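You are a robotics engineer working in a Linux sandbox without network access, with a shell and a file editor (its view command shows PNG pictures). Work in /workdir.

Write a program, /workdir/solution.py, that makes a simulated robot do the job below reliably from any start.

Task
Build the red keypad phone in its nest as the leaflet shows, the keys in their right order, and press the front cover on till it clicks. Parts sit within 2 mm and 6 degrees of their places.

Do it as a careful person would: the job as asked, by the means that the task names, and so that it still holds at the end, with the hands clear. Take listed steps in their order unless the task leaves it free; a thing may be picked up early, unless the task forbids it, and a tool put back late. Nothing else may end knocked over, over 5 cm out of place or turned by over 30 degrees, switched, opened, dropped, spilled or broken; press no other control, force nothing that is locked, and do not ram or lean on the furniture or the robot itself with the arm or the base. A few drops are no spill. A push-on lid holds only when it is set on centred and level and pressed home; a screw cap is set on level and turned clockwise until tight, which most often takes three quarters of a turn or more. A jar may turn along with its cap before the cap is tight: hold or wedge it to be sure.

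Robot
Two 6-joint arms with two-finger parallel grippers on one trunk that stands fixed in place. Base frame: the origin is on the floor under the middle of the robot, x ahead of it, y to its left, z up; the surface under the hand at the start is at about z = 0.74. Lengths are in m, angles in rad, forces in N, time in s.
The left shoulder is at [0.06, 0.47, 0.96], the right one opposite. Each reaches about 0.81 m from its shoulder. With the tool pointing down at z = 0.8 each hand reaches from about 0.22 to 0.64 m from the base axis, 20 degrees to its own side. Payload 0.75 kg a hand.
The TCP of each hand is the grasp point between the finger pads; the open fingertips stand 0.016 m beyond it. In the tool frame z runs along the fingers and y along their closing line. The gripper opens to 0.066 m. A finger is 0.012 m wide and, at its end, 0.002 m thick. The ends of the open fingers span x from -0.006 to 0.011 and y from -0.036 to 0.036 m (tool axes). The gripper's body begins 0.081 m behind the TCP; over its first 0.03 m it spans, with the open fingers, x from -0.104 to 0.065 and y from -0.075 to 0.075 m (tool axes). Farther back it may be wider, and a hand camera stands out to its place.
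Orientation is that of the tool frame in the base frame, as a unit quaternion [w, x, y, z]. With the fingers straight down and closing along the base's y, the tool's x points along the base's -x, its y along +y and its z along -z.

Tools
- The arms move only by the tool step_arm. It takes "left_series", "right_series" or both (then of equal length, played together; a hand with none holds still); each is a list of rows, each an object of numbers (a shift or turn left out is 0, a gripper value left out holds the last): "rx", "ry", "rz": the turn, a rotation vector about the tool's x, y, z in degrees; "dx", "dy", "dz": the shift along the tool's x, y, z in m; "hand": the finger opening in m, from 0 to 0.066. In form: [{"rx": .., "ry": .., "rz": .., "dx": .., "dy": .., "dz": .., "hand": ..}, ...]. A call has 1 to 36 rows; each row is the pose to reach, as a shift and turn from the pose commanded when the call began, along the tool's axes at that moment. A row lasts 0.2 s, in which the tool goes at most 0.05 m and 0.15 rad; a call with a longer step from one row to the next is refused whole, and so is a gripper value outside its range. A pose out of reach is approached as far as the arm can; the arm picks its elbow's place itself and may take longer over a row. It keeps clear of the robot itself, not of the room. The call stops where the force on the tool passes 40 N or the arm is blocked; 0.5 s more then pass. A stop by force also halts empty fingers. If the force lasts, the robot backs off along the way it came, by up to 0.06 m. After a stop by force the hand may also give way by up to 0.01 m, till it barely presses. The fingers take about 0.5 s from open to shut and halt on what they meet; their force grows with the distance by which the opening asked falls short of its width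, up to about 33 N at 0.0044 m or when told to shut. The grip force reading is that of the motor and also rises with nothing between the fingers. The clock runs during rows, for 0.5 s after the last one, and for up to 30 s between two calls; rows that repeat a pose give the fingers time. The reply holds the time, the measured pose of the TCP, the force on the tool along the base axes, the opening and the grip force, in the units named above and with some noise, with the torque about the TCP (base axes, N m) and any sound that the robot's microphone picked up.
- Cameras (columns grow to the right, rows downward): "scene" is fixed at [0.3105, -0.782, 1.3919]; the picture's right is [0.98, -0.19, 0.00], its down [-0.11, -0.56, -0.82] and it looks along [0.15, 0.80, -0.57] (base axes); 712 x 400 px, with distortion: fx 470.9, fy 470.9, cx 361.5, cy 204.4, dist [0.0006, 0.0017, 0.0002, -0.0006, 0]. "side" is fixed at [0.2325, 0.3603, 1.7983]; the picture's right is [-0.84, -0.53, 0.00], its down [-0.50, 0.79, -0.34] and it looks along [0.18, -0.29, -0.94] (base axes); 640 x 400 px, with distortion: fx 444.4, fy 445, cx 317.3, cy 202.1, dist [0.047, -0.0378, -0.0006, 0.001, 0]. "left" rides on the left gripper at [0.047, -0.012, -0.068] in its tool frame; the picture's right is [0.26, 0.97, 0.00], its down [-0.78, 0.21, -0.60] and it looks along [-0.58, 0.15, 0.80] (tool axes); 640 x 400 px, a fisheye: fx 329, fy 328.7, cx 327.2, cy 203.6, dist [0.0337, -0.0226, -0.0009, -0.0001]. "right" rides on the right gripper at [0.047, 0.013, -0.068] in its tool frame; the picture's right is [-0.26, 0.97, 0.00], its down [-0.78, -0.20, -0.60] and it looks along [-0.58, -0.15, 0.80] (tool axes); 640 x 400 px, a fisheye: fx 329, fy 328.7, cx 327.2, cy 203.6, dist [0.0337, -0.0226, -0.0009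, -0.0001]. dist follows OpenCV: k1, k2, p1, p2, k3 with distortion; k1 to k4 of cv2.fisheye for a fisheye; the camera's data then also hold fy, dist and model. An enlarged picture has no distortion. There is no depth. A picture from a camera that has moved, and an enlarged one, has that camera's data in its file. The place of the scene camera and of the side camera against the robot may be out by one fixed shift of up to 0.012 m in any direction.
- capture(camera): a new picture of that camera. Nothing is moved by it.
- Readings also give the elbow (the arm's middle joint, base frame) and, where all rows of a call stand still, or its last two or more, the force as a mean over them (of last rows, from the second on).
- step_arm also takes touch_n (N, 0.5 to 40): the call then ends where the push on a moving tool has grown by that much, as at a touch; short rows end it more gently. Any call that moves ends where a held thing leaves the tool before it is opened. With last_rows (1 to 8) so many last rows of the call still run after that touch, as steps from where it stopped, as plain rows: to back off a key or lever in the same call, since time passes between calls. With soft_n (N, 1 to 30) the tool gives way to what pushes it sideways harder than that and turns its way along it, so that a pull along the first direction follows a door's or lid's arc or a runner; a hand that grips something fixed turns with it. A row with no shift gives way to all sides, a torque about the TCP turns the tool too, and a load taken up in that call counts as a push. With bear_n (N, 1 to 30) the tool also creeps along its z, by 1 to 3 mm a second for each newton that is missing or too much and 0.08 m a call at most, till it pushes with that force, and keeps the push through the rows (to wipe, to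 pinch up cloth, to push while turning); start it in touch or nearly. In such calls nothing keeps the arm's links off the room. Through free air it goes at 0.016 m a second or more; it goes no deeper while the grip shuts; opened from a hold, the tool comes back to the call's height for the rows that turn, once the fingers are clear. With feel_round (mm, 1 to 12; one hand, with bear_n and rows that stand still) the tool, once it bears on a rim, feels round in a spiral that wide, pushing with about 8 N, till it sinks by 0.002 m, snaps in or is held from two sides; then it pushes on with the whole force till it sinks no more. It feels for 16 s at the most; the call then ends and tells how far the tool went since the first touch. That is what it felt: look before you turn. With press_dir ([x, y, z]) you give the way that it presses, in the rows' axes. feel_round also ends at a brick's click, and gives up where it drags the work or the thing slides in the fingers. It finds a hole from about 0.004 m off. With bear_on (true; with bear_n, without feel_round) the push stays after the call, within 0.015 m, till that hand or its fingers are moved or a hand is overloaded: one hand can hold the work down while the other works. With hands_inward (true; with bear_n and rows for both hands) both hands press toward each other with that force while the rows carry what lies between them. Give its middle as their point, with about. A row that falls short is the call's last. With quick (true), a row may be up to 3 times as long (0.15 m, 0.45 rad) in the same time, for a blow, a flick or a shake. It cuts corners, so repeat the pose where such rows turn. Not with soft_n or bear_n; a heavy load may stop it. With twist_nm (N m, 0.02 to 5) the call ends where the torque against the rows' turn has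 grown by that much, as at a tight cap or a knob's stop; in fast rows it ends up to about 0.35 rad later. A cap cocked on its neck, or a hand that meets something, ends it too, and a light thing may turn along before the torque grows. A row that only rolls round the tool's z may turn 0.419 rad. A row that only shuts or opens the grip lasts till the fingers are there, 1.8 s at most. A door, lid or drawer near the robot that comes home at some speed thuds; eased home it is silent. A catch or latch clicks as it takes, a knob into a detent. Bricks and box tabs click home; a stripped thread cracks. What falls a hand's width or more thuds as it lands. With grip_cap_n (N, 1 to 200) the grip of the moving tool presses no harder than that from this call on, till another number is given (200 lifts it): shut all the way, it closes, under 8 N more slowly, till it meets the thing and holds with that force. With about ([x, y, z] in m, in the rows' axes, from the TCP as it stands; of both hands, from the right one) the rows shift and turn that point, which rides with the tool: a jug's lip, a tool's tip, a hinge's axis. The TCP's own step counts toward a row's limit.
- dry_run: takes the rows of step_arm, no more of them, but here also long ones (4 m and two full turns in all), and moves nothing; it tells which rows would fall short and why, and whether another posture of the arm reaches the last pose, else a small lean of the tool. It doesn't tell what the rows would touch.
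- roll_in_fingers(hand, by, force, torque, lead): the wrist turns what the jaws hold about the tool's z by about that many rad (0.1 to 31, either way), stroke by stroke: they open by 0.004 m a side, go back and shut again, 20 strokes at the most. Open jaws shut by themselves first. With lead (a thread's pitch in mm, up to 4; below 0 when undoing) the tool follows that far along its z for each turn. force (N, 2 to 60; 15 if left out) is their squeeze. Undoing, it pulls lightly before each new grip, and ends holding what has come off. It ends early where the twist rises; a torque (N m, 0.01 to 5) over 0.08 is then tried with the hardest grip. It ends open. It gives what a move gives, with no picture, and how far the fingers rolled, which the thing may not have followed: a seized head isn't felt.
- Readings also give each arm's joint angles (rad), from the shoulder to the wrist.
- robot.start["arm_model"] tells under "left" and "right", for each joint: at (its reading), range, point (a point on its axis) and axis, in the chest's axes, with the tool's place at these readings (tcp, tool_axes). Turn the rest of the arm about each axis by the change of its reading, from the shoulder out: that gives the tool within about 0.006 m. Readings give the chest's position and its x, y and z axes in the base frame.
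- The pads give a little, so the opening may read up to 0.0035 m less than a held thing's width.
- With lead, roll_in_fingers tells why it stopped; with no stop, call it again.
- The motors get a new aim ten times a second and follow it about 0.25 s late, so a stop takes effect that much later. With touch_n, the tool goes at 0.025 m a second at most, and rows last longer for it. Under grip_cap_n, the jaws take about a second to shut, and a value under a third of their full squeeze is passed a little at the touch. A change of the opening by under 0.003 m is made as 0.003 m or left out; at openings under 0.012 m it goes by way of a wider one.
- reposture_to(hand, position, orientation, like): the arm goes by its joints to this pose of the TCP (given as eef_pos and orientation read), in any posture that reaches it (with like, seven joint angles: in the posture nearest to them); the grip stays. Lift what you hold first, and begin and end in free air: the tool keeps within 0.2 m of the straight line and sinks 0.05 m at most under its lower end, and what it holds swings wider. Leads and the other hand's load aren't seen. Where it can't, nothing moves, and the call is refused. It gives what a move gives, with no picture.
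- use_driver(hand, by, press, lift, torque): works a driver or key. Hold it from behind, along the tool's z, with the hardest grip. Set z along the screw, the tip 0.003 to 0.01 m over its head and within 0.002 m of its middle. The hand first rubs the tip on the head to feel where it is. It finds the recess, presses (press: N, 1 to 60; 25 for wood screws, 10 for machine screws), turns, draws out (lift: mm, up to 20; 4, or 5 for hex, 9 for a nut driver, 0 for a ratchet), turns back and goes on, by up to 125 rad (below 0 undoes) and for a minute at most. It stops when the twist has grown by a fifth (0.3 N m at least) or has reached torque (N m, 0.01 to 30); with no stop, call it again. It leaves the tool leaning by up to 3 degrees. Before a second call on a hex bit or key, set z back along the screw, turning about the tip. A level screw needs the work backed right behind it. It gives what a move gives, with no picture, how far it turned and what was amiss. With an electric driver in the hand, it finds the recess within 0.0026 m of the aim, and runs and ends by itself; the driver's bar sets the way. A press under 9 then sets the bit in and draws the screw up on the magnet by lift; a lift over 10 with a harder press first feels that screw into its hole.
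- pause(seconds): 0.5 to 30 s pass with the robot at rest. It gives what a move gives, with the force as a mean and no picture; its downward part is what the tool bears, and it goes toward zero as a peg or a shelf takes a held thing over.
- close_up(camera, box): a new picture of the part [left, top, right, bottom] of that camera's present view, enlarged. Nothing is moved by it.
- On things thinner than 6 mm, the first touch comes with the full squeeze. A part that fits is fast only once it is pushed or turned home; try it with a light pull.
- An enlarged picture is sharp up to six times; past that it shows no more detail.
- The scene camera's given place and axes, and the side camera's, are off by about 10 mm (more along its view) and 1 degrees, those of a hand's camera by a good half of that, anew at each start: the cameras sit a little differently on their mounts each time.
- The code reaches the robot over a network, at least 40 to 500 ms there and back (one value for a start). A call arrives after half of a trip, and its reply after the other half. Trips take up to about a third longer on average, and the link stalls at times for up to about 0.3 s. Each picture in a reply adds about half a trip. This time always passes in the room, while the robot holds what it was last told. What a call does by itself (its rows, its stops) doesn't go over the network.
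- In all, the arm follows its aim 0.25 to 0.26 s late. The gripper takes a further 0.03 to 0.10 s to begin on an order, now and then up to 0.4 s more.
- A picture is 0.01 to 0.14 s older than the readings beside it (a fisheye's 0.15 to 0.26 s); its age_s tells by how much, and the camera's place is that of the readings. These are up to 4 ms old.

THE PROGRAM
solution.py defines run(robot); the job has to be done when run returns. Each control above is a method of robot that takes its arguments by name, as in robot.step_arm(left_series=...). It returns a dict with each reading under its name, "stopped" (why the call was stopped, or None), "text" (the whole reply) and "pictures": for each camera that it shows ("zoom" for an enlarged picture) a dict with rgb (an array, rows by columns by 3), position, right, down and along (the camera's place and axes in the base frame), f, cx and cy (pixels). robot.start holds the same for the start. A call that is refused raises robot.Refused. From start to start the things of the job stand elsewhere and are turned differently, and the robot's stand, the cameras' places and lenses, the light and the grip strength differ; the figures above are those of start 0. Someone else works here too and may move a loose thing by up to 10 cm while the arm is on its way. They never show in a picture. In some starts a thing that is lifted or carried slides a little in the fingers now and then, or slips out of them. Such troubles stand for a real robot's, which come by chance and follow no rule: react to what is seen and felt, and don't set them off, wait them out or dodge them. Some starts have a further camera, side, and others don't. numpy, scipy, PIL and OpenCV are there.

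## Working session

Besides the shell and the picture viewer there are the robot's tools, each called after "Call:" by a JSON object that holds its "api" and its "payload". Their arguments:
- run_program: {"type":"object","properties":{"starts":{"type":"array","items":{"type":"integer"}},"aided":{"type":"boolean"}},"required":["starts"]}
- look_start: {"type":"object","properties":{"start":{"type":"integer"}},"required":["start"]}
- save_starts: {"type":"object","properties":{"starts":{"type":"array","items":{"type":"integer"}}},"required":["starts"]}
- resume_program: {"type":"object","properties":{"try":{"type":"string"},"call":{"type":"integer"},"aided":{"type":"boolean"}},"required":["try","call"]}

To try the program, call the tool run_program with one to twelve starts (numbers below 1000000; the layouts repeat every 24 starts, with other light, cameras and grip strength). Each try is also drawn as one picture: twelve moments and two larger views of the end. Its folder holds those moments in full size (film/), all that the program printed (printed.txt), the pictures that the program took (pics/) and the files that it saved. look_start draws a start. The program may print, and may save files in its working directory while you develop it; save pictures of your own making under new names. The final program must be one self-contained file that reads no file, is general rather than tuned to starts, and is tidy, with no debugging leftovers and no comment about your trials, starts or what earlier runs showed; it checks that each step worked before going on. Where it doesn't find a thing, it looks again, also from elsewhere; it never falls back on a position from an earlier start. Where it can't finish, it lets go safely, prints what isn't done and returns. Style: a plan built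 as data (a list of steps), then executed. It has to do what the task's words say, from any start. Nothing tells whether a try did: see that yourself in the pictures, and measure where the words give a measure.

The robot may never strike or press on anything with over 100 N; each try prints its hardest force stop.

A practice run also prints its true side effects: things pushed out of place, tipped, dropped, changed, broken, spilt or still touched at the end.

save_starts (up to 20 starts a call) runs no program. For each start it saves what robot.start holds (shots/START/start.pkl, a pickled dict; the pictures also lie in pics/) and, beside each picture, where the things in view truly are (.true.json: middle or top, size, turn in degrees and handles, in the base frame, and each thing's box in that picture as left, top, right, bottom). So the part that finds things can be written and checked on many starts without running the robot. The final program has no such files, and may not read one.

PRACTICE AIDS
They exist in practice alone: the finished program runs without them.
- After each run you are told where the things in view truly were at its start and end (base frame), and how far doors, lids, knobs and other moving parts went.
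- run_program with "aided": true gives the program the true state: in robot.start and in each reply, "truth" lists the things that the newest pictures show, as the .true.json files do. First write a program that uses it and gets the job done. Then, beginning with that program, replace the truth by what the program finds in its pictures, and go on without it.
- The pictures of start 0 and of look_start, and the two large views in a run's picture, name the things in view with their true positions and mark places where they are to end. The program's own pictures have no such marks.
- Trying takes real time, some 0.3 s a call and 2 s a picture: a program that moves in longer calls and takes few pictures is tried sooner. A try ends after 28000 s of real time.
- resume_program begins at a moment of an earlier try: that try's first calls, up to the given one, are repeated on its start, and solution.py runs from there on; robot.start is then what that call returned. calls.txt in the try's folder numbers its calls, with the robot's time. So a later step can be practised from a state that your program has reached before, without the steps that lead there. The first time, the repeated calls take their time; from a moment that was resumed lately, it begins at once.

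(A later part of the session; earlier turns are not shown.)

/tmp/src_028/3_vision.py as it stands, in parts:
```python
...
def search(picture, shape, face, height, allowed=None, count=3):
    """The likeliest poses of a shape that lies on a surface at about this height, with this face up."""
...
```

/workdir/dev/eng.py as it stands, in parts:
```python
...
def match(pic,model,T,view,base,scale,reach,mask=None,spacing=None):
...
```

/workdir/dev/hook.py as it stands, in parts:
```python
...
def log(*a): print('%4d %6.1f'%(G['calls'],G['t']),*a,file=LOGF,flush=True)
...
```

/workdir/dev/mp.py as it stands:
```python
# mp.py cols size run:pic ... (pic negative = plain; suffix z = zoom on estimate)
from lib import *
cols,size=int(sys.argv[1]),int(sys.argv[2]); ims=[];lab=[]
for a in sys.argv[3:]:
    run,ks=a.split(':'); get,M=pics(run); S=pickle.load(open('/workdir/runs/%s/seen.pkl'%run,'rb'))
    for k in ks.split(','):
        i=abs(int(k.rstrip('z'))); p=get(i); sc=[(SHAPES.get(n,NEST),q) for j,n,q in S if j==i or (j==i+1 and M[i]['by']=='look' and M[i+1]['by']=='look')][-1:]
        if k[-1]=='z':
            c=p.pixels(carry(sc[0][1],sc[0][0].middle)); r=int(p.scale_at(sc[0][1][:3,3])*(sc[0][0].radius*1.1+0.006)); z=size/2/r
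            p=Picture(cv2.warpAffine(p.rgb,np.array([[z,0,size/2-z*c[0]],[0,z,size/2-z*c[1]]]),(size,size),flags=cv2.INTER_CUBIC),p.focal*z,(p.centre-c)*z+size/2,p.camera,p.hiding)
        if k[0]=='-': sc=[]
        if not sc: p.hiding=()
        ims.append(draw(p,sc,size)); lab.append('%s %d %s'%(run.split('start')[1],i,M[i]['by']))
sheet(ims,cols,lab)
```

```bash
cd /workdir/dev && cat > lr.sh <<'E'
#!/bin/bash
# lr.sh RUN fromcall tocall : log lines by call number
awk -v a=$2 -v b=$3 '$1+0>=a && $1+0<=b' ../runs/$1/log.txt | sed -e 's/^ *\([0-9]*\) *[0-9.]* */\1 /' -e 's/  */ /g' -e 's/ pic / /' -e 's/ cpu [0-9.]*//' -e 's/ tt .*\] / /' | cut -c1-${4:-170}
E
chmod +x lr.sh; echo S4; ./lr.sh 028_start4 655 790 | grep -v settle; echo S11;  ./lr.sh 028_start11 690 740;  awk '$1>=715 && $1<=727' ../runs/028_start11/calls.log | cut -c1-220
```

```text
S4
657 inspect row 123 True 141 [520.1 83.5 758.6|y-89.3 t7.1] 0.60 off (0.05 0.64 0.29|7.2 0.7 0.3) ps 0.49 0.61 T[521 77 758|y-89 t0]
657 SEATED row 123
657 ===== 10 row 456 (resume at call 657)
664 inspect row 456 True 143 [681.3 -126.0 739.2|y-101.2 t0.5] 0.71 T[682 -133 740|y-102 t0]
664 plan r~>top c22.4 w9 o23 lean32 tip[10.6 0.2 5.9] tool tilt 37 [290.0 -20.0 740.3|y-30.0 t0.0]
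664 > pick
668 see 144 [681.3 -126.0 739.4|y-101.2 t0.5] 0.84 d (0.05 -0.01 0.26|0.1 0.1 -0.0) T[682 -133 740|y-102 t0]
672 land short 1.7 miss [-2.4 0.8 -1.7 0. -0.4 0.4] q [65.9 45.5]
673 grip 0.0 -> 8.3 F 13.4
676 see 145 [687.1 -125.5 766.1|y-118.0 t16.8] 0.74 d (-2.95 5.81 0.59|17.2 -2.1 -16.6) T[687 -133 766|y-119 t16]
676 as held r>top c10.2 w9 o66 lean33 tip[14. 0.1 4.8] tool tilt 33 [290.0 -20.0 740.3|y-30.0 t0.0] room 1.3
676 > put_on_table
679 land short -0.5 miss [-1.9 0.1 0.5 0.6 0.1 -0.1] q [53.4 70.3]
681 grip 13.6 -> 13.3 F 0.0
689 inspect row 456 True 147 [292.5 -20.1 740.3|y-30.1 t0.5] 0.68 T[295 -24 740|y-31 t0]
689 plan l>seat c2.4 w41 o51 lean10 tip[0. 0. 2.6] tool tilt 10 [508.4 83.5 758.4|y-89.6 t0.2]
689 > pick
693 see 148 [292.8 -18.9 740.5|y-30.3 t0.3] 0.79 d (-0.38 1.17 0.15|-0.1 -0.2 -0.2) T[295 -24 740|y-31 t0]
697 grip 0.0 -> 40.3 F 12.1
700 see 149 [292.9 -19.3 770.4|y-30.4 t0.9] 0.62 d (0.05 -0.05 0.65|0.3 0.4 -0.1) T[295 -25 770|y-30 t0]
700 as held l>seat c1.2 w41 o66 lean10 tip[-0.1 0. 1.6] tool tilt 9 [508.4 83.5 758.4|y-89.6 t0.2] room 1.5
700 > put_in_seat
704 see 150 [510.4 84.8 770.7|y88.2 t10.8] 0.62 d (-1.53 2.02 4.53|15.9 5.0 177.7) T[511 77 767|y-90 t1]
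704 phone 150 (-0.11 -0.55 0.03|0.3 -0.1 0.6) 0.55 0.52 part off (-1.13 2.57 12.31|16.3 5.7 176.7) T[511 77 767|y-90 t1]
709 !! step_arm stopped in row 30 (left hand): the force on the tool passed its limit at 40 N (the readings are from after the stop); the commanded pose is now the measur
709 TROUBLE in put_in_seat Stopped the left arm stopped: stopped in row 30 (left hand): the force on the tool passed its limit at 40 N (the readings are from after the st
709 > recover
710 grip 0.0 -> 40.3 F 11.9
710 > put_on_table
715 land short 0.8 miss [-0.5 1.1 -0.8 -0.5 -0. 0.1] q [46.8 76.6]
717 grip 45.6 -> 45.4 F 0.0
725 inspect row 456 True 152 [243.9 28.1 741.1|y56.7 t0.9] 0.69 T[246 23 740|y56 t0]
725 plan l>seat c2.4 w41 o51 lean-15 tip[0. 0. 3.] tool tilt 15 [508.4 83.5 758.4|y-89.6 t0.2]
725 > pick
728 see 153 [243.9 28.2 741.3|y56.8 t1.0] 0.70 d (0.03 -0.02 0.23|-0.5 -0.1 0.1) T[246 23 740|y56 t0]
735 grip 0.0 -> 40.3 F 12.4
738 see 154 [246.0 27.2 771.7|y57.0 t2.3] 0.62 d (-0.03 -0.72 0.55|-1.2 -0.2 -0.1) T[248 22 770|y57 t0]
738 as held l>seat c2.4 w41 o66 lean-16 tip[0. 1.1 2.2] tool tilt 16 [508.4 83.5 758.4|y-89.6 t0.2] room 1.1
738 > put_in_seat
743 see 155 [506.9 82.8 766.1|y-90.5 t2.5] 0.47 d (0.14 -0.19 0.47|2.5 -0.9 -0.5) T[510 76 765|y-90 t2]
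743 phone 155 (-1.73 -0.53 -0.77|-0.3 -0.8 0.6) 0.47 0.59 part off (2.52 -1.11 8.49|2.5 -0.2 -1.5) T[510 76 765|y-90 t2]
746 see 156 [508.8 84.6 762.8|y-89.7 t2.1] 0.47 d (0.11 0.31 -0.07|2.0 -0.6 -0.8) T[512 78 762|y-89 t1]
746 phone 156 (-1.95 -0.46 -0.23|-0.3 -0.7 0.7) 0.44 0.51 part off (0.90 0.79 4.71|1.8 -0.6 -0.7) T[512 78 762|y-89 t1]
756 see 157 [508.1 85.4 762.1|y-89.5 t1.9] 0.45 d (0.13 -0.14 0.19|-0.3 -0.9 -0.6) T[512 79 761|y-88 t3]
756 phone 157 (-1.71 -0.30 -0.58|-0.2 -0.8 0.6) 0.43 0.48 part off (-0.08 -0.02 4.33|-0.4 -0.7 -0.5) T[512 79 761|y-88 t3]
769 phone 158 (-1.14 0.30 -0.07|-0.5 -0.8 0.2) 0.49 0.48 part off (-0.51 -0.48 4.55|0.5 0.0 0.4) T[512 79 761|y-87 t3]
774 grip 45.6 -> 45.4 F 0.0
782 STRUCK OFF {'row 123'}
782 inspect row 456 True 160 [508.7 83.7 758.6|y-89.5 t5.4] 0.53 off (-0.18 0.31 0.25|5.5 0.7 0.1) ps 0.44 0.54 T[511 78 758|y-89 t0]
782 SEATED row 456
782 ===== 9 row 123 (resume at call 782)
788 inspect row 123 False 162 [519.4 83.6 758.3|y-89.6 t0.2] 0.00 off (0.00 0.00 0.00|0.0 0.0 0.0) ps 0.48 0.53 T[523 62 758|y62 t90]
S11
693 settle n 7 miss [-0.1 0.3 0.8 0.2 -0.1 -0. ]
694 grip 45.5 -> 45.2 F 0.1
702 inspect call row True 138 [529.8 77.0 756.1|y-90.2 t1.4] 0.74 off (0.19 -0.12 -0.08|1.5 -0.2 -0.4) ps 0.52 0.68 T[533 77 758|y-91 t0]
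702 SEATED call row
702 ===== 9 row 123 (resume at call 702)
709 inspect row 123 True 140 [380.7 -95.2 738.0|y-113.0 t0.4] 0.68 T[384 -94 740|y-113 t0]
709 plan l>seat c2.8 w41 o51 lean35 tip[0. 0.9 4.6] tool tilt 35 [518.9 77.1 756.2|y-89.8 t0.1]
709 > pick
714 see 141 [380.2 -95.5 738.9|y-113.1 t0.2] 0.80 d (0.52 -0.35 0.92|0.1 -0.2 -0.1) T[384 -94 740|y-113 t0]
716 settle n 1 miss [ 0.4 0.4 -0.8 0.4 -0.1 0. ]
723 settle n 6 miss [-0.9 1. -0.5 0.5 0.2 0.2]
724 !! step_arm stopped in row 1 (left hand): the force on the tool passed its limit at 40 N (the readings are from after the stop); the commanded pose is now the measure
724 TROUBLE in grip Stopped the left arm stopped: stopped in row 1 (left hand): the force on the tool passed its limit at 40 N (the readings are from after the stop); the
724 > recover
725 !! step_arm None {'heard': 'thud, thud'}
734 inspect row 123 False 143 [380.2 -95.5 738.9|y-113.1 t0.2] 0.80 T[108 -692 0|y-172 t180]
 715 1204.8 l follow   n4 aim [-68.76, 58.15, 57.19, 36.73, 42.28, 109.55] r-a [0.21, 0.13, 0.59, -0.11, -0.13, 0.07] tip [382.1, -98.7, 758.0] F [0.2, -1.0, 2.3]
 716 1205.8 l settle   n1 aim [-68.66, 58.38, 57.96, 36.84, 42.14, 109.4] r-a [0.08, 0.2, 0.22, -0.2, -0.15, -0.04] tip [380.6, -96.4, 752.3] F [0.7, -2.5, 1.8]
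 717 1206.9 l follow   n2 aim [-68.66, 59.26, 56.73, 37.26, 41.79, 108.83] r-a [0.1, 0.35, 0.76, -0.71, 0.1, 0.37] tip [380.6, -96.6, 744.9] F [-4.8, 11.7, 3.9]
 718 1207.8 l settle   n1 aim [-68.57, 58.76, 57.48, 37.29, 41.7, 108.83] r-a [0.0, 0.93, -0.13, -0.62, 0.23, 0.3] tip [381.0, -96.9, 745.1] F [-0.4, 2.0, 0.9]
 719 1208.8 l settle   n1 aim [-68.58, 58.36, 57.77, 37.39, 41.6, 108.74] r-a [-0.01, 1.32, -0.31, -0.44, 0.47, 0.2] tip [381.1, -96.0, 744.8] F [-2.0, 5.7, 1.1]
 720 1209.7 l settle   n1 aim [-68.59, 58.75, 57.55, 37.46, 41.51, 108.81] r-a [-0.0, 0.95, -0.1, -0.5, 0.55, 0.12] tip [381.1, -96.0, 744.7] F [-2.4, 6.5, 2.2]
 721 1210.6 l settle   n1 aim [-68.6, 58.73, 57.6, 37.52, 41.43, 108.82] r-a [-0.0, 0.99, -0.19, -0.57, 0.65, 0.13] tip [381.1, -96.1, 744.7] F [-3.5, 5.6, 2.2]
 722 1211.5 l settle   n1 aim [-68.59, 58.65, 57.74, 37.58, 41.34, 108.81] r-a [0.03, 1.02, 0.12, 0.05, -0.17, -0.36] tip [381.8, -97.1, 744.1] F [2.9, -5.8, 1.3]
 723 1212.5 l settle   n1 aim [-68.68, 57.91, 57.88, 37.43, 41.66, 108.83] r-a [0.14, 1.74, 0.04, 0.23, -0.54, -0.41] tip [381.9, -96.9, 744.0] F [2.8, -5.7, -1.2]
 724 1213.8 l grip     n2 aim [-68.68, 57.91, 57.88, 37.43, 41.66, 108.83] r-a [-0.06, 1.44, 0.03, 0.38, -0.48, -0.48] tip [380.7, -98.9, 747.6] F [-0.3, -1.1, 0.4]
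 725 1215.2 l follow   n3 aim [-68.75, 55.63, 57.58, 37.81, 41.09, 108.35] r-a [0.03, 3.73, 0.22, -0.42, 0.23, 0.23] tip [380.3, -98.8, 747.5] F [1.4, -4.5, -4.7]
 726 1216.9 l follow   n5 aim [-68.72, 52.97, 58.58, 35.48, 43.72, 111.16] r-a [0.03, 3.6, 0.05, 0.01, -0.34, -0.18] tip [379.2, -96.4, 769.3] F [4.7, -13.3, -6.0]
 727 1223.0 l go       n27 aim [14.26, -33.07, 128.9, 0.08, 74.01, 83.32] r-a [-0.68, 1.37, -0.09, 0.7, -0.43, -0.25] tip [274.9, 529.0, 994.2] F [6.9, 1.5, 1.9]
```

```bash
cd /workdir/dev && export OMP_NUM_THREADS=1 OPENBLAS_NUM_THREADS=1 && echo S9; ./lr.sh 028_start9 425 475 | grep -v '>  *[a-z_]*$'; awk '$1>=450 && $1<=460' ../runs/028_start9/calls.log | cut -c1-220;  ./lr.sh 028_start9 1225 1275 | grep -v '> '; awk '$1>=1259 && $1<=1267' ../runs/028_start9/calls.log | cut -c1-220; grep -n -A1 '^ *724\b' ../runs/028_start11/calls.txt | cut -c1-300; python mp.py 3 500 028_start11:140,141,-142
```

```text
S9
432 settle n 14 miss [ 0.3 0.2 -0.5 0.1 -0. 0. ]
433 grip 18.6 -> 18.2 F 0.0
441 inspect earpiece True 92 [586.8 24.7 760.7|y-90.7 t2.0] 0.94 off (-0.13 -0.34 0.59|1.7 -0.8 -0.2) ps 0.65 0.72 T[587 27 758|y-90 t0]
441 SEATED earpiece
441 ===== 6 display (resume at call 441)
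448 inspect display True 94 [656.7 -76.8 749.7|y-111.8 t24.9] 0.69 T[658 -75 740|y-111 t25]
448 plan r~>top c33.7 w33 o59 lean-47 tip[11.5 1.4 -0.3] tool tilt 33 [400.4 99.3 751.6|y-60.0 t27.3]
451 see 95 [657.0 -76.5 749.7|y-111.8 t25.2] 0.79 d (-0.40 0.09 0.05|-0.3 -0.3 -0.1) T[658 -75 740|y-111 t25]
455 settle n 2 miss [ 0.2 0.7 0.5 0.3 -0. -0.2]
456 land short -0.1 miss [ 0.1 1.1 0.1 0.6 -0.4 -0.5] q [67.6 41.8]
457 !! step_arm stopped in row 1 (right hand): the held thing left the tool; the commanded pose is now the measured one {'stopped in row 1 (right hand)': 'the held thing 
457 TROUBLE in grip Stopped the right arm stopped: stopped in row 1 (right hand): the held thing left the tool; the commanded pose is now the measured one 95
459 !! step_arm stopped in row 6 (right hand): the force on the tool passed its limit at 40 N (the readings are from after the stop); the commanded pose is now the measur
459 TROUBLE in recover Stopped the right arm stopped: stopped in row 6 (right hand): the force on the tool passed its limit at 40 N (the readings are from after the stop)
466 inspect display True 97 [652.2 -55.2 744.4|y-121.1 t3.9] 0.73 T[653 -53 740|y-121 t4]
466 plan r~>top c27.1 w34 o48 lean-46 tip[12.3 0.1 1.4] tool tilt 32 [400.0 99.6 746.9|y-90.0 t13.6]
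469 see 98 [652.0 -55.5 744.1|y-121.3 t4.2] 0.57 d (0.26 0.05 -0.28|-0.1 -0.2 -0.1) T[653 -53 740|y-121 t4]
472 settle n 1 miss [ 0.2 -0.5 -0.8 -0.1 0.1 -0.2]
473 land short -0.4 miss [ 1.2 -0.3 0.4 0.4 -0.6 -0.2] q [67.1 44.4]
474 grip 0.0 -> 33.4 F 12.6
 452  690.7 r follow   n4 aim [27.88, 65.85, 42.4, 28.74, 35.56, -29.03] r-a [-0.17, 0.21, 1.14, -0.27, -0.1, 0.11] tip [656.0, -88.9, 761.2] F [-9.9, -4.8, 4.0]
 453  691.9 r follow   n2 aim [27.99, 66.43, 41.42, 28.1, 36.33, -28.23] r-a [-0.29, 0.33, 1.55, 0.82, -0.81, -1.12] tip [655.7, -88.1, 757.0] F [-14.6, -6.8, 3.3]
 454  692.8 r settle   n1 aim [27.99, 65.49, 41.42, 28.1, 36.33, -28.23] r-a [-0.21, 1.32, 0.57, 0.02, -0.09, 0.08] tip [657.1, -86.8, 761.2] F [-10.8, -6.2, 1.4]
 455  693.6 r settle   n1 aim [28.04, 65.44, 42.33, 28.31, 35.96, -28.48] r-a [-0.22, 1.58, -0.21, -0.35, 0.51, 0.01] tip [655.1, -87.5, 757.2] F [7.9, 3.6, -0.4]
 456  695.0 r follow   n4 aim [27.82, 67.39, 41.79, 27.96, 36.38, -28.46] r-a [-0.05, 0.36, 0.15, 0.09, 0.12, -0.38] tip [653.7, -88.6, 749.6] F [-15.7, -6.7, 6.1]
 457  698.9 r grip     n2 aim [27.82, 67.39, 41.79, 27.96, 36.38, -28.46] r-a [1.03, 0.36, 0.08, 1.38, -0.26, -0.34] tip [647.1, -74.7, 752.1] F [0.6, -0.7, 0.5]
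 458  700.1 r follow   n3 aim [28.84, 63.9, 41.53, 29.33, 36.03, -28.8] r-a [0.08, 3.9, 0.02, -0.68, 0.36, 0.68] tip [647.1, -74.7, 752.5] F [17.1, 9.1, -9.5]
 459  701.7 r follow   n7 aim [28.93, 61.22, 42.63, 27.07, 38.75, -26.12] r-a [0.11, 6.29, -0.53, 1.14, -2.89, -1.28] tip [647.1, -74.9, 752.7] F [5.7, 5.5, -6.3]
 460  706.4 r go       n20 aim [36.93, 61.97, 40.74, -12.39, 42.8, 133.06] r-a [-0.0, 0.77, 0.89, 0.41, 0.14, -0.08] tip [638.4, -70.3, 792.9] F [-12.7, -9.1, 3.0]
1229 inspect row *0# True 168 [552.9 -161.1 750.4|y-88.5 t22.7] 0.58 T[554 -157 740|y-88 t23]
1229 plan r>seat c6.3 w41 o48 lean35 tip[0. 0.9 4.6] tool tilt 35 [488.7 25.5 760.0|y-90.5 t0.1]
1232 see 169 [552.5 -161.2 750.3|y-88.5 t22.9] 0.79 d (-0.00 -0.41 -0.21|0.0 -0.1 -0.0) T[554 -157 740|y-88 t23]
1235 settle n 2 miss [-0.8 0.4 0.6 -0.2 0.1 -0.1]
1236 land short 0.3 miss [-0.4 -0.3 -0.3 0.1 -0.5 0. ] q [54.4 69.2]
1240 see 170 [551.2 -161.8 780.4|y-88.8 t26.5] 0.64 d (1.08 -0.06 2.47|-1.1 -3.3 -0.6) T[553 -158 767|y-88 t23]
1240 as held r>seat c7.3 w41 o66 lean36 tip[-1. 1.3 1.8] tool tilt 36 [488.7 25.4 760.6|y-90.5 t1.7] room -0.7
1244 see 171 [489.6 26.8 772.3|y-90.7 t6.9] 0.43 d (-0.46 -0.29 -1.21|-7.0 -0.6 0.2) T[491 30 768|y-90 t3]
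1244 phone 171 (-0.08 -0.27 -0.66|0.9 -0.4 -0.2) 0.53 0.49 part off (-1.11 1.33 12.94|-7.6 -1.2 -0.0) T[491 30 768|y-90 t3]
1250 settle n 5 miss [ 0.2 -0.1 0.7 -0. 0.2 -0.3]
1252 phone 172 (0.33 0.15 0.24|0.2 -1.2 -0.2) 0.46 0.43 part off (-0.25 -0.75 3.05|0.9 -0.8 0.2) T[489 29 759|y-89 t13]
1261 settle n 9 miss [-0.2 -0. 0.6 0.1 -0.1 -0.2]
1263 phone 173 (0.40 0.29 -0.07|0.5 -0.9 -0.2) 0.51 0.42 part off (0.08 0.08 4.51|-0.3 -2.0 0.2) T[490 29 761|y-89 t12]
1264 settle n 1 miss [-0.1 0.1 0.1 0.4 -0.4 -0.2]
1265 !! step_arm None {'heard': 'thud, thud, thud'}
1266 !! step_arm None {'heard': 'thud, thud, thud'}
1274 inspect row *0# False 175 [489.0 25.0 764.5|y-90.5 t3.0] 0.43 off (0.51 0.30 4.51|0.1 -3.0 0.0) ps 0.33 0.40 T[392 -4 740|y169 t180]
1259 1779.0 r settle   n1 aim [60.23, 60.46, 51.99, -47.67, 50.68, -90.38] r-a [0.06, 1.98, 0.18, 0.06, 0.1, 0.2] tip [490.4, 25.9, 767.5] F [1.8, 5.1, -2.0]
1260 1779.8 r settle   n1 aim [60.27, 60.09, 52.19, -47.69, 50.82, -90.31] r-a [0.03, 2.36, -0.03, 0.1, -0.01, -0.13] tip [490.3, 25.9, 767.5] F [3.9, 7.9, -3.7]
1261 1780.6 r settle   n1 aim [60.27, 60.09, 52.19, -47.69, 50.82, -90.31] r-a [0.02, 2.33, 0.02, 0.08, -0.03, -0.11] tip [490.3, 25.8, 767.5] F [3.4, 7.2, -3.3]
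1264 1782.8 r settle   n1 aim [60.27, 60.09, 52.19, -47.69, 50.82, -90.31] r-a [-0.01, 2.27, 0.06, 0.24, -0.03, -0.24] tip [490.2, 25.6, 767.7] F [3.7, 5.9, -1.6]
1265 1784.0 r grip     n2 aim [60.27, 60.09, 52.19, -47.69, 50.82, -90.31] r-a [-0.05, 2.18, 0.47, -0.09, -0.17, 0.07] tip [490.5, 24.3, 766.9] F [4.6, 8.3, -2.6]
1266 1785.1 r follow   n3 aim [60.22, 58.52, 52.33, -47.79, 50.57, -90.24] r-a [0.02, 3.42, 0.2, 0.14, 0.23, -0.15] tip [490.9, 25.4, 771.0] F [2.5, 2.8, -5.2]
1267 1786.7 r follow   n5 aim [60.23, 55.61, 53.24, -45.94, 52.81, -93.12] r-a [0.01, 3.34, -0.1, -0.1, -0.05, 0.27] tip [490.0, 24.1, 796.9] F [6.6, 11.7, -5.0]
724:724 1213.8 s step_arm
725-725 1215.2 s step_arm
```

View /workdir/dev/v.png

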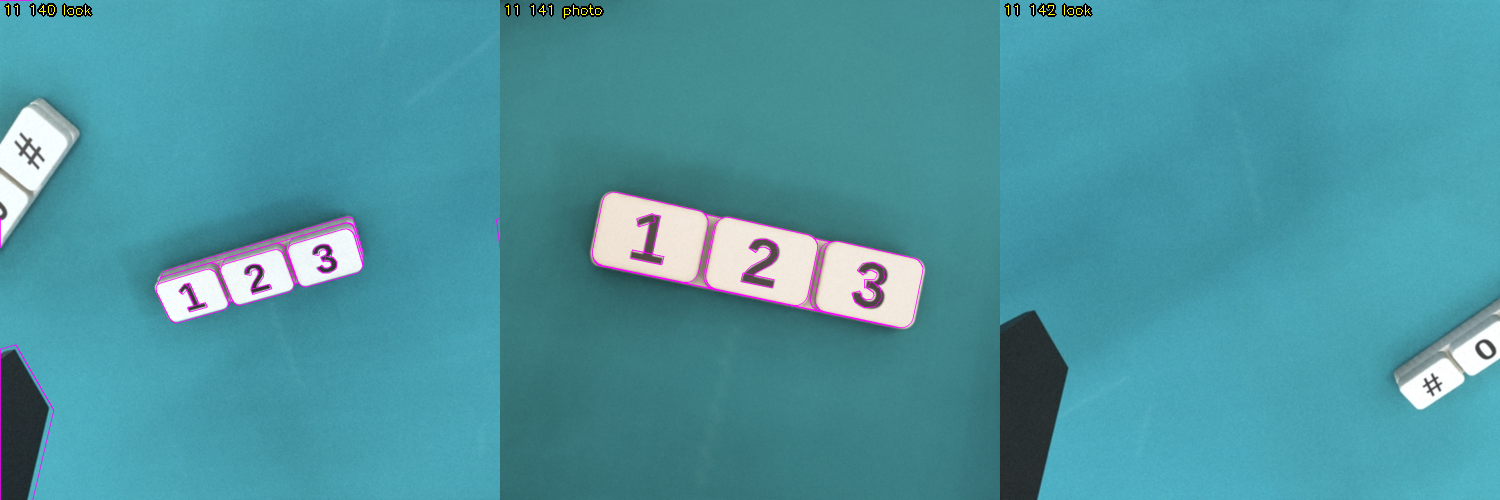

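```bash
cd /workdir/dev && cat > tab.py <<'E'
# tab.py RUNprefix [part regex] : one line per move
import re,sys,glob
pat=sys.argv[2] if len(sys.argv)>2 else '.'
out=[]
for d in sorted(glob.glob('/workdir/runs/%s_start*'%sys.argv[1]),key=lambda d:int(d.split('start')[1])):
    s=d.split('start')[1]; part=None; cur=None; lastT=''
    for l in open(d+'/log.txt'):
        l=l.rstrip(); m=re.match(r' *(\d+) +[\d.]+ +(.*)',l)
        if not m: continue
        c,b=int(m[1]),m[2]
        T=re.search(r'T\[(\S+) (\S+) (\S+)\|y(\S+) t(\d+)\]',b)
        if b.startswith('====='): part=re.match(r'===== \d+ (.*) \(',b)[1]
        elif b.startswith('inspect'):
            if cur is not None and not cur.get('done'):
                cur['done']=1; cur['txt']+=' => %s t%s'%('ok' if 'True' in b else 'NOTFOUND',T[5] if T else '?')
            lastT=T[5] if T else '?'
        elif b.startswith('SEATED') and cur: cur['txt']+=' SEATED'
        elif b.startswith('plan'):
            p=re.match(r'plan (\S+(?: side)?) c(\S+) w(\d+) o(\d+) lean(\S+) tip\[(.*?)\]',b)
            cur=dict(part=part,txt='%-2s %4d %-7s %s c%.0f w%s L%s z%s t%s'%(s,c,part.split()[-1] if part[:3]=='row' else part[-7:],p[1],float(p[2]),p[3],p[5],p[6].split()[-1],lastT),n=0,ph=[]); out.append(cur)
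        elif cur and not cur.get('done'):
            if b.startswith('see'):
                cur['n']+=1
                if cur['n']==2 and T and not cur.get('held'):
                    e=re.search(r't([\d.]+)\] ([\d.]+)',b); cur['txt']+=' |lift t%s/%.0f s%s'%(T[5],float(e[1]),e[2][1:])
                elif cur.get('held'): cur['txt']+=' R'
            elif b.startswith('as held'): cur['held']=1
            elif b.startswith('phone'): cur['txt']+=' p%s'%(T[5] if T else '?')
            elif b.startswith('TROUBLE'): cur['txt']+=' !'+('left' if 'left the tool' in b else 'FORCE' if 'force' in b else 'missed' if 'missed' in b else 'notseen' if 'not where' in b else b[11:50])
for o in out:
    if re.search(pat,o['part']): print(o['txt'])
E
python tab.py 028 'row'
```

```text
0   688 all row r~>top c17 w9 L48 z3.7 t24 |lift t30/29 s.76 => ok t0
0   715 all row l>seat c2 w9 L25 z3.8 t0 |lift t0/2 s.71 R p2 p6 => ok t0 SEATED
0   755 123     l>seat c4 w41 L35 z4.6 t0 |lift t0/1 s.81 R p1 R p2 R p4 R p4 => ok t0 SEATED
0   831 456     r>top c12 w41 L30 z4.2 t0 |lift t0/2 s.73 => ok t0
0   879 456     l>seat c2 w41 L15 z3. t0 |lift t0/0 s.70 R p1 !notseen => ok t0
0   916 456     l>seat c3 w41 L-15 z3. t0 !notseen
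2   541 all row r~>top c24 w41 L-43 z5.1 t0 !missed => ok t0
3   549 all row r>seat c10 w9 L40 z4.9 t0 |lift t1/1 s.91 R p3 p3 => ok t0 SEATED
3   592 123     l>seat c3 w41 L35 z4.6 t0 |lift t0/1 s.83 R p0 R p8 R p13 R p5 => ok t0
3   725 all row l>seat c5 w41 L40 z5.7 t0 !missed => ok t0
3   740 all row l>seat c9 w41 L45 z6.7 t0 !missed => ok t0
3   757 all row l>seat c12 w41 L-35 z4.6 t0 !missed => ok t0
3   774 all row l>seat c13 w41 L40 z5.7 t0 !missed => ok t0
3   795 all row l>seat c15 w9 L40 z7.2 t0 !missed => ok t0
4   528 all row r>top c8 w41 L-15 z3. t0 |lift t0/1 s.81 => ok t0
4   558 all row l>seat c1 w41 L20 z3.4 t0 |lift t0/3 s.85 R p2 R p8 R p12 => ok t0 SEATED
4   628 123     l>seat c1 w41 L20 z3.4 t0 |lift t0/0 s.82 R p1 p1 => ok t0 SEATED
4   664 456     r~>top c22 w9 L32 z5.9 t0 |lift t16/17 s.74 => ok t0
4   689 456     l>seat c2 w41 L10 z2.6 t0 |lift t0/1 s.62 R p1 !FORCE => ok t0
4   725 456     l>seat c2 w41 L-15 z3. t0 |lift t0/2 s.62 R p2 R p1 R p3 p3 => ok t0 SEATED
5   538 all row r>top c9 w41 L35 z4.6 t0 |lift t0/2 s.82 => ok t0
5   571 all row l>seat c1 w41 L10 z2.6 t0 |lift t1/2 s.71 R p1 p2 => ok t0 SEATED
5   618 123     r>top c7 w41 L20 z3.4 t0 |lift t1/2 s.55 => ok t0
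5   650 123     l>seat c2 w41 L10 z2.6 t0 |lift t0/1 s.66 !notseen => ok t0
5   681 123     l>seat c4 w9 L10 z4.1 t0 |lift t1/1 s.77 p1 p1 R p1 => ok t0 SEATED
5   754 456     r~>far side c42 w6 L2 z3.1 t90 |lift t82/92 s.66 => ok t90
5   796 456     l>seat c5 w41 L45 z5.2 t90 |lift t90/92 s.78 R p2 R p1 => ok t0 SEATED
5   849 789     r~>top c15 w9 L54 z4.1 t30 |lift t26/26 s.67 => ok t0
5   880 789     l>seat c2 w41 L20 z3.4 t0 |lift t0/5 s.60 p3 R p2 => ok t0 SEATED
5   934 *0#     r>top c7 w41 L20 z3.4 t0 |lift t0/4 s.68 => ok t0
5   967 *0#     l>seat c1 w41 L0 z1.7 t0 |lift t0/1 s.62 R p2 R p1 => ok t0 SEATED
6   555 all row r~>top c17 w9 L54 z4.1 t29 |lift t24/24 s.75 => ok t0
6   598 all row l>seat c3 w41 L35 z4.6 t0 |lift t0/1 s.88 R p1 p4 => ok t0 SEATED
6   660 123     l>seat c3 w41 L35 z4.6 t0 |lift t0/1 s.82 R p1 R p2 R p10 R p2 => ok t0 SEATED
6   752 456     r~>top c18 w9 L33 z4.5 t0 |lift t7/8 s.80 => ok t0
6   779 456     l>seat c2 w41 L30 z4.2 t0 |lift t1/1 s.75 R p1 p1 => ok t0 SEATED
6   832 789     r>seat c8 w41 L35 z4.6 t0 |lift t0/1 s.75 R p2 R p13 R p13 => ok t0 SEATED
6   890 *0#     r>seat c6 w41 L35 z4.6 t0 |lift t1/2 s.78 R p0 R p13 R p16 R p22 => ok t0 SEATED
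9   719 all row r~>top c14 w9 L24 z3.8 t0 |lift t9/10 s.79 => ok t0
9   746 all row l>seat c3 w41 L30 z4.2 t0 |lift t0/2 s.86 R p1 p1 => ok t0 SEATED
9   859 123     r>seat c10 w41 L40 z4.9 t0 |lift t0/0 s.81 R p3 R p1 p2 p5 => ok t0 SEATED
9   949 456     r>near side c41 w41 L40 z3. t180 |lift t180/179 s.85 => ok t90
9   975 456     l~>top c26 w41 L-55 z3.1 t90 |lift t90/90 s.87 => ok t0
9  1009 456     l>seat c3 w41 L30 z4.2 t0 |lift t0/4 s.76 R p4 p2 => ok t0 SEATED
9  1122 789     r>seat c9 w41 L30 z4.2 t23 |lift t21/22 s.70 R p3 p5 => ok t4
9  1171 789     l>seat c4 w41 L30 z5. t4 !missed => ok t0 SEATED
9  1229 *0#     r>seat c6 w41 L35 z4.6 t23 |lift t23/26 s.64 R p3 p13 p12 => NOTFOUND t180
9  1290 *0#     l>near side c38 w41 L-35 z3.3 t180 |lift t180/178 s.95 => ok t90
9  1321 *0#     l>far side c34 w41 L-60 z3.1 t90 !pick Lost the row *0# has moved pic 185 => ok t90
9  1332 *0#     l>top c14 w41 L65 z3.1 t90 |lift t91/93 s.80 => ok t0
9  1364 *0#     l>seat c2 w41 L25 z3.8 t0 |lift t0/0 s.82 !notseen => ok t0
9  1439 *0#     l>seat c4 w41 L-20 z3.4 t0 |lift t0/2 s.76 R p2 R p1 R p2 R p3 => ok t4
9  1860 all row r>near side c39 w41 L40 z3. t0 |lift t0/179 s.80 => ok t0
9  1888 all row r>far side c35 w41 L-70 z3.1 t0 !pick Lost the call row has moved pic 22 => ok t0
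9  1902 all row r>far side c35 w41 L-65 z3.1 t0 !pick Lost the call row has moved pic 23 => ok t0
9  1916 all row r>far side c35 w41 L-65 z3.1 t0 !pick Lost the call row has moved pic 23 => NOTFOUND t0
10  622 all row r>seat c13 w9 L45 z5.2 t27 |lift t23/23 s.78 p3 R p2 R p4 p2 => ok t0 SEATED
10  711 123     r>top c10 w41 L15 z3. t0 |lift t0/1 s.66 => ok t0
10  738 123     l>seat c3 w41 L30 z4.2 t0 |lift t1/2 s.77 R p1 p1 p1 => ok t0 SEATED
10  781 456     r>seat c20 w41 L-45 z5.2 t0 |lift t1/0 s.56 R p2 R p1 R p12 R p2 => ok t0
10  956 456     l>seat c3 w41 L35 z4.6 t0 |lift t0/2 s.70 R p2 p4 => ok t0 SEATED
10 1005 789     r>seat c8 w9 L45 z6.7 t20 |lift t20/18 s.73 R p2 p2 => ok t0 SEATED
10 1098 *0#     r>seat c7 w41 L40 z4.9 t0 |lift t0/1 s.81 R p0 R p2 => ok t0 SEATED
11  636 all row r>top c8 w41 L25 z3.8 t0 |lift t1/0 s.86 => ok t0
11  665 all row l>seat c2 w41 L20 z3.4 t0 |lift t0/1 s.74 R p1 R p4 => ok t0 SEATED
11  709 123     l>seat c3 w41 L35 z4.6 t0 !FORCE => NOTFOUND t180
```

```bash
cd /workdir/dev && python tab.py 028 'motor|display|earpiece' | sed -e 's/display/disp/;s/arpiece/ear/;s/  */ /g'; echo; python tab.py 028 'shell|speaker|battery|board|frame|cover' | grep -v -E 'p[0-3] => ok t[01] SEATED$|>top.*t[0-9]+/[0-9]+ s... => ok t0$' | sed -e 's/  */ /g'; python tab.py 028 'shell|speaker|battery|board|frame|cover' | grep -c SEATED;  python tab.py 028 'shell|speaker|battery|board|frame|cover' | grep -c ' R '
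```

```text
0 176 motor l>seat c4 w10 L30 z3.8 t0 |lift t5/1 s.53 p6 p6 => ok t0 SEATED
0 385 ear l>seat c10 w14 L20 z2.2 t0 |lift t1/0 s.66 !left => NOTFOUND t90
0 424 ear l>near side c37 w14 L-75 z1.8 t90 |lift t90/90 s.79 => ok t90
0 448 ear r>top c20 w14 L-55 z1.7 t90 |lift t90/91 s.60 => ok t0
0 475 ear l>seat c10 w14 L-20 z1.7 t0 |lift t1/2 s.86 R p10 p8 => ok t0 SEATED
0 531 disp r>top c23 w42 L45 z1.3 t0 |lift t0/1 s.81 => ok t0
0 568 disp l>seat c4 w42 L25 z2.1 t0 |lift t0/1 s.95 R p1 R p0 => ok t0 SEATED
1 186 motor l>seat c5 w10 L35 z4.2 t0 |lift t0/2 s.85 p2 p1 => ok t17
1 222 motor l>seat c6 w10 L35 z4.2 t17 |lift t14/11 s.81 R p8 R p7 => ok t0 SEATED
1 389 ear l>seat c12 w14 L40 z4.5 t0 |lift t1/0 s.97 R p4 p5 => ok t0 SEATED
1 440 disp r~>top c26 w42 L-65 z2.3 t23 !notseen
2 190 motor l>seat c4 w10 L35 z4.2 t0 |lift t0/2 s.76 R p2 R p1 => ok t0 SEATED
2 364 ear l>seat c11 w14 L40 z4.5 t0 |lift t1/1 s.97 R p5 R p5 => ok t0 SEATED
2 412 disp r~>top c25 w34 L58 z-0.3 t25 |lift t16/16 s.72 => ok t0
2 437 disp l>seat c6 w42 L35 z2.9 t0 |lift t0/1 s.91 R p0 p0 => ok t0 SEATED
3 180 motor l>seat c5 w10 L40 z5.2 t0 |lift t1/2 s.81 R p2 R p1 => ok t0 SEATED
3 351 ear l>seat c12 w14 L40 z4.5 t0 |lift t0/0 s.96 R p8 R p8 => ok t0 SEATED
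3 399 disp r>top c18 w42 L20 z2.2 t19 |lift t19/18 s.74 => ok t0
3 424 disp l>seat c9 w42 L40 z3.2 t0 |lift t0/0 s.96 R p1 R p0 => ok t0 SEATED
4 217 motor l>seat c4 w10 L25 z3.4 t0 |lift t0/3 s.82 R p3 R p3 => ok t0 SEATED
4 392 ear l>seat c12 w14 L20 z3. t0 |lift t1/1 s.56 p6 p6 => ok t0 SEATED
4 425 disp r~>top c23 w42 L41 z3.3 t0 |lift t0/1 s.79 => ok t0
4 451 disp l>seat c3 w42 L25 z2.1 t0 |lift t0/1 s.87 R p4 R p1 => ok t0 SEATED
5 187 motor l>seat c2 w10 L20 z3. t0 |lift t0/10 s.81 !move_as_held Trouble the motor cannot b => ok t0
5 216 motor l>seat c2 w10 L20 z3. t0 !left => ok t0
5 240 motor l>seat c3 w10 L-20 z2.2 t0 |lift t0/1 s.89 R p1 R p1 => ok t0 SEATED
5 406 ear l>seat c8 w14 L-15 z1.8 t0 |lift t0/2 s.76 R p5 R p4 => ok t0 SEATED
5 446 disp l>seat c11 w34 L30 z3.8 t22 |lift t21/21 s.95 R p1 p1 => ok t0 SEATED
6 176 motor l>seat c5 w10 L40 z5.2 t0 |lift t0/5 s.81 p5 R p5 => ok t0 SEATED
6 354 ear l>seat c11 w14 L40 z4.5 t0 |lift t0/0 s.92 p4 R p5 => ok t0 SEATED
6 399 disp r>top c20 w42 L40 z3.7 t0 |lift t0/0 s.83 => ok t0
6 424 disp l>seat c8 w42 L40 z3.2 t0 |lift t0/1 s.97 R p1 R p0 => ok t0 SEATED
7 186 motor l>seat c5 w10 L35 z4.2 t0 |lift t0/2 s.82 R p2 R p2 => ok t0 SEATED
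7 364 ear l>seat c11 w14 L40 z4.5 t0 |lift t0/1 s.97 R p5 p6 => ok t0 SEATED
7 417 disp r~>top c20 w34 L33 z-1.8 t0 !left => ok t25
7 439 disp r>top c18 w42 L25 z3.4 t25 |lift t24/25 s.78 !left => NOTFOUND t180
8 185 motor l>seat c5 w10 L40 z5.2 t0 |lift t0/2 s.77 !left => NOTFOUND t180
8 222 motor l>far side c41 w10 L40 z1.8 t180 !notseen => ok t180
8 233 motor l>far side c42 w10 L40 z1.8 t180 !notseen
9 224 motor l>seat c5 w10 L35 z4.9 t0 |lift t1/1 s.78 R p1 R p0 => ok t0 SEATED
9 394 ear l>seat c12 w14 L40 z4.5 t0 |lift t1/1 s.95 R p5 R p5 => ok t0 SEATED
9 448 disp r~>top c34 w33 L-47 z-0.3 t25 !left !FORCE => ok t4
9 466 disp r~>top c27 w34 L-46 z1.4 t4 |lift t2/2 s.83 => ok t0
9 491 disp l>seat c6 w42 L35 z2.9 t0 |lift t0/1 s.92 R p0 p2 R p3 R p1 => ok t0 SEATED
9 1661 disp l>seat c8 w42 L45 z3.5 t4 !missed => ok t4
9 1715 disp l>seat c10 w42 L45 z3.5 t4 |lift t5/5 s.76 R p1 p1 => ok t0 SEATED
10 195 motor l>seat c6 w10 L40 z5.2 t0 |lift t7/9 s.87 R p2 p1 => ok t0 SEATED
10 379 ear l>foot c69 w6 L25 z0.1 t163 |lift t162/163 s.83 => ok t180
10 405 ear r>near side c53 w14 L40 z0.3 t180 |lift t179/179 s.99 => ok t90
10 431 ear r>top c23 w14 L65 z1.8 t90 |lift t90/90 s.99 => ok t0
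10 458 ear l>seat c11 w14 L35 z3.4 t0 |lift t1/1 s.99 R p9 p9 => ok t0 SEATED
10 501 disp r>top c16 w42 L20 z1.7 t17 |lift t17/17 s.92 => ok t0
10 527 disp l>seat c8 w42 L35 z2.9 t0 |lift t0/2 s.96 R p2 p0 => ok t0 SEATED
11 223 motor l>seat c3 w10 L25 z3.4 t0 |lift t0/2 s.84 R p2 R p1 => ok t0 SEATED
11 431 ear l>seat c11 w14 L15 z2.6 t0 |lift t0/1 s.95 R p7 R p13 => ok t23
11 471 ear l>seat c9 w14 L25 z3.4 t23 !missed => ok t20
11 491 ear l>seat c12 w6 L35 z4.2 t20 !missed => ok t0 SEATED
11 526 disp r>top c15 w34 L25 z2.1 t28 |lift t26/28 s.77 => ok t0
11 556 disp l>seat c3 w42 L30 z2.5 t0 |lift t0/1 s.91 R p2 R p1 => ok t0 SEATED

0 295 board lL>seat c10 w38 L25 z3.3 t15 !left => ok t14
0 317 board lL>seat c11 w46 L-20 z2.9 t14 |lift t14/14 s.83 R p0 R p0 => ok t0
2 479 y frame r>seat c21 w49 L25 z2.1 t20 |lift t20/21 s.63 => ok t0
4 296 battery l>seat c2 w34 L15 z3.1 t19 !missed => ok t0
5 283 speaker l>seat c2 w20 L15 z2.6 t0 |lift t1/2 s.91 R p1 p5 => ok t0 SEATED
6 1016 t cover r>seat c9 w56 L35 z4.9 t0 |lift t0/1 s.74 R p1 R p0 R p3 R p6 !settle Stopped the right arm stopped: o => ok t0
9 144 k shell r>seat c7 w56 L35 z4.9 t0 |lift t0/1 s.75 R p5 p4 => ok t0 SEATED
10 1237 t cover l>seat c3 w56 L35 z4.9 t0 |lift t0/0 s.75 R p0 p1 => ok t0
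11 147 k shell l>seat c1 w56 L20 z1.7 t0 |lift t0/0 s.81 !left => ok t5
11 267 speaker l>seat c4 w20 L25 z3.4 t0 |lift t0/2 s.95 R p2 R p3 R p7 p11 => ok t0 SEATED
11 378 board l>seat c5 w50 L25 z-0.1 t14 !left => ok t14
57
55
```

```bash
cd /workdir/dev && export OMP_NUM_THREADS=1 OPENBLAS_NUM_THREADS=1 && sed -n 76,112p hook.py | cut -c1-260; grep -n "def difference" -A8 ../src/1_geometry.py; grep -n "^def \|^class \|^[A-Z_, ]* = " ../src/1_geometry.py ../src/2_models.py | cut -d: -f3- | cut -c1-110 | tr '\n' ';'
```

```text
    b=set(w.seated); _rev(w,*a)
    if b-set(w.seated): log(' STRUCK OFF',b-set(w.seated))
Workplace.review=review
wrap(Arm,'settle',lambda a,r,*x,**k:log('  settle n',G['n'],'miss',r*np.repeat([1e3,1/DEG],3)))
wrap(Arm,'land',lambda a,r,g,p,*x:log('  land short %.1f'%(r*1e3),'miss',a.miss(g,p.mean(0))*np.repeat([1e3,1/DEG],3),'q',a.joints[1:3]/DEG))
wrap(Arm,'grip',lambda a,r,o,*x,**k:log('  grip %.1f -> %.1f'%(o*1e3,a.opening*1e3),'F',a.reply[a.side+'_grasp_force']))
for n in('pick','put_on_table','put_in_seat','recover'): wrap(Handling,n,None,lambda h,*a,n=n:log(' >',n))
wrap(Handling,'advance');wrap(Handling,'move')
wrap(Arm,'push',lambda a,r,j,p,f:log('  push',f,'F',a.reply[a.side+'_force'],'sunk',a.miss(tool_at(a.side,j),p)*np.repeat([1e3,1/DEG],3),'clicks',a.clicks))
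wrap(Workplace,'note_seated',lambda w,r,n:log(' SEATED',n))
_carry_out=carry_out
def save_state(place,tag):
    keep=[(a,a.robot) for a in place.arms.values()]; over=place.overviews; place.overviews=[]
    for a,_ in keep: a.robot=None
    def plain(o):
        if isinstance(o,np.ndarray): return o
        if isinstance(o,dict): return {k:plain(v) for k,v in o.items()}
        if isinstance(o,(list,tuple)): return type(o)(plain(v) for v in o)
        if isinstance(o,Arm): return ('ARM',o.side)
        if isinstance(o,Estimate): return ('EST',o.pose,o.covariance,o.score)
        return o
    t=place.table; c=place.calibration
    S=dict(calls=G['calls'],place={k:plain(v) for k,v in vars(place).items() if k not in('table','arms','calibration','robot','phone')},
      table=dict(height=t.height,bare=np.packbits(t.bare),seen=np.packbits(t.seen),leaflet=t.leaflet[::4,::4]),cal={k:plain(v) for k,v in vars(c).items() if k!='arms'},
      arms={s:{k:v for k,v in vars(a).items() if k not in('robot','table','lens','reply')} for s,a in place.arms.items()},lens={s:{k:v for k,v in a.lens.items() if k!='rgb'} for s,a in place.arms.items()})
    dump('state_%s.pkl'%tag,S); place.overviews=over
    for a,r in keep: a.robot=r
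def load_state(robot,path):
    S=pickle.load(open(path,'rb')); G['calls']=S['calls']
    robot.start=dict(robot.start); robot.start['pictures']={s:dict(l,rgb=np.zeros((400,640,3),np.uint8)) for s,l in S['lens'].items()}
    if 'left_eef_pos' not in robot.start or 'right_eef_pos' not in robot.start: robot.start.update({k:v for k,v in robot.pause(seconds=0.5).items() if k!='pictures'})
    w=Workplace(robot)
    def back(o):
        if isinstance(o,tuple) and len(o) and isinstance(o[0],str) and o[0]=='ARM': return w.arms[o[1]]
        if isinstance(o,tuple) and len(o) and isinstance(o[0],str) and o[0]=='EST': return Estimate(*o[1:])
        if isinstance(o,dict): return {k:back(v) for k,v in o.items()}
        if isinstance(o,(list,tuple)): return type(o)(back(v) for v in o)
93:def difference(first, second):
94-    """The six numbers that lead from one pose to another, in the axes of the first."""
95-    step = inverse(first) @ second
96-    return np.concatenate([step[:3, 3], turn_vector(step[:3, :3])])
97-
98-
99-def tilt_of(frame):
100-    return np.arccos(np.clip(frame[2, 2], -1, 1))
101-
MM = 0.001;DEG = np.pi / 180;UP = np.array([0.0, 0.0, 1.0]);class Trouble(Exception):;class Stopped(Trouble):;class Lost(Trouble):;def turn(vector):;def turn_vector(matrix):;def about_x(angle):;def about_y(angle):;def about_z(angle):;def pose(rotation=None, position=(0, 0, 0)):;def inverse(frame):;def carry(frame, points):;def shifted(frame, shift):;def turned_about(point, rotation):;def twist(numbers):;def difference(first, second):;def tilt_of(frame):;def yaw_of(frame):;def unit(vector):;def from_quaternion(quaternion):;def to_quaternion(matrix):;SHOULDER = {"left": np.array([0.06, 0.47, 0.96]), "right": np.array([0.06, -0.47, 0.96])};UPPER_ARM = np.array([0.06, 0.0, 0.3]);FOREARM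 = 0.3;HAND = 0.2;JOINT_MIN = np.array([-3.0, -1.8, 0.45, -2.6, 0.25, -2.95]);JOINT_MAX = np.array([3.0, 1.235, 3.0, 2.6, 2.0, 2.95]);FINGERS_DOWN = np.diag([-1.0, 1.0, -1.0]);TIP = np.array([0.0041, 0.0, 0.016]);def chain(side, joints):;def tool_at(side, joints):;def joints_at(side, tool):;def in_range(joints, slack=0.0):;def jacobian(side, joints, point):;def tool_pose(position, yaw=0.0, lean=0.0):;COLOURS = {"mat": (66, 150, 153), "white": (228, 226, 212), "dark": (52, 52, 54), "red": (185, 48, 52),;CORNERS = ((1, 1), (-1, 1), (-1, -1), (1, -1));WALL_SHADE = 0.62;def rect(width, length, x=0.0, y=0.0, radius=0.0):;def span(x0, x1, y0, y1):;def disc(diameter, x=0.0, y=0.0, count=16):;def oval(x, y, half_width, half_height):;def stroke(numbers, width):;class Slab:;def print_on(colour, height, outline, **options):;def guides(colour, bottom, top, x, y, width, length, arm, chamfer, shade=1.0):;class Shape:;def assembled(things):;NEST_TOP, SHELL_FLOOR, SHELL_RIM, BOARD_SEAT, BOARD_TOP = 8.3, 1.3, 5.7, 7.1, 1.2;PINS = ((18, 54), (-18, 54), (21, -56), (-21, -56));def nest_shape():;def shell_shape():;def cover_shape():;def battery_shape():;def board_shape():;def display_shape():;def frame_shape():;SIX = (1.3, 1.5, 0.85, 2.2, 0.1, 2.4, -0.95, 1.9, -1.45, 0.5, -1.45, -0.9, -1, -2.1, 0, -2.48,;HANDSET = (1.55, [(-3.7, -1.65, -2.65, 0.75), (-2.9, 0.88, 2.9, 0.88), (2.65, 0.75, 3.7, -1.65)]);GLYPHS = {  # the pen's width and its strokes;KEY_GROUNDS = {"call": "green", "OK": "dark", "end": "red"};def row_shape(keys):;def capped_shape(size, colour, outline, cap_colour, cap, trust=1.0):;UNSEEN_TIP = 1.2;def finger_section(back, side, opening, margin=0.0):;def fingers_shape(opening, near, far, margin=0.0):;NEST = nest_shape();SHAPES = {;
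```

```bash
cd /workdir && sed -n '/^def finger_section/,/^SHAPES/p' src/2_models.py | head -60; grep -n "def key_row" -A22 src/2_models.py; grep -n "def key_frame" -A22 src/2_models.py
```

```text
def finger_section(back, side, opening, margin=0.0):
    """A finger's cross-section, so many mm behind its visible end, in the tool's x and y."""
    inner, middle = opening / MM / 2 - 0.2, TIP[0] / MM
    return span(middle - 5 - 0.368 * back - margin, middle + 5 + 0.199 * back + margin,
                side * (inner + 0.103 * back - margin), side * (inner + 1.45 + 0.448 * back + margin))


def fingers_shape(opening, near, far, margin=0.0):
    """Both fingers in the tool's frame, between two distances behind their visible ends."""
    tip = TIP[2] / MM - UNSEEN_TIP
    return Shape((30, 60, 30), [
        Slab("dark", tip - far, tip - near + margin, finger_section(far, side, opening, margin), (),
             finger_section(near, side, opening, margin), 0.8) for side in (1, -1)])


NEST = nest_shape()
SHAPES = {
```

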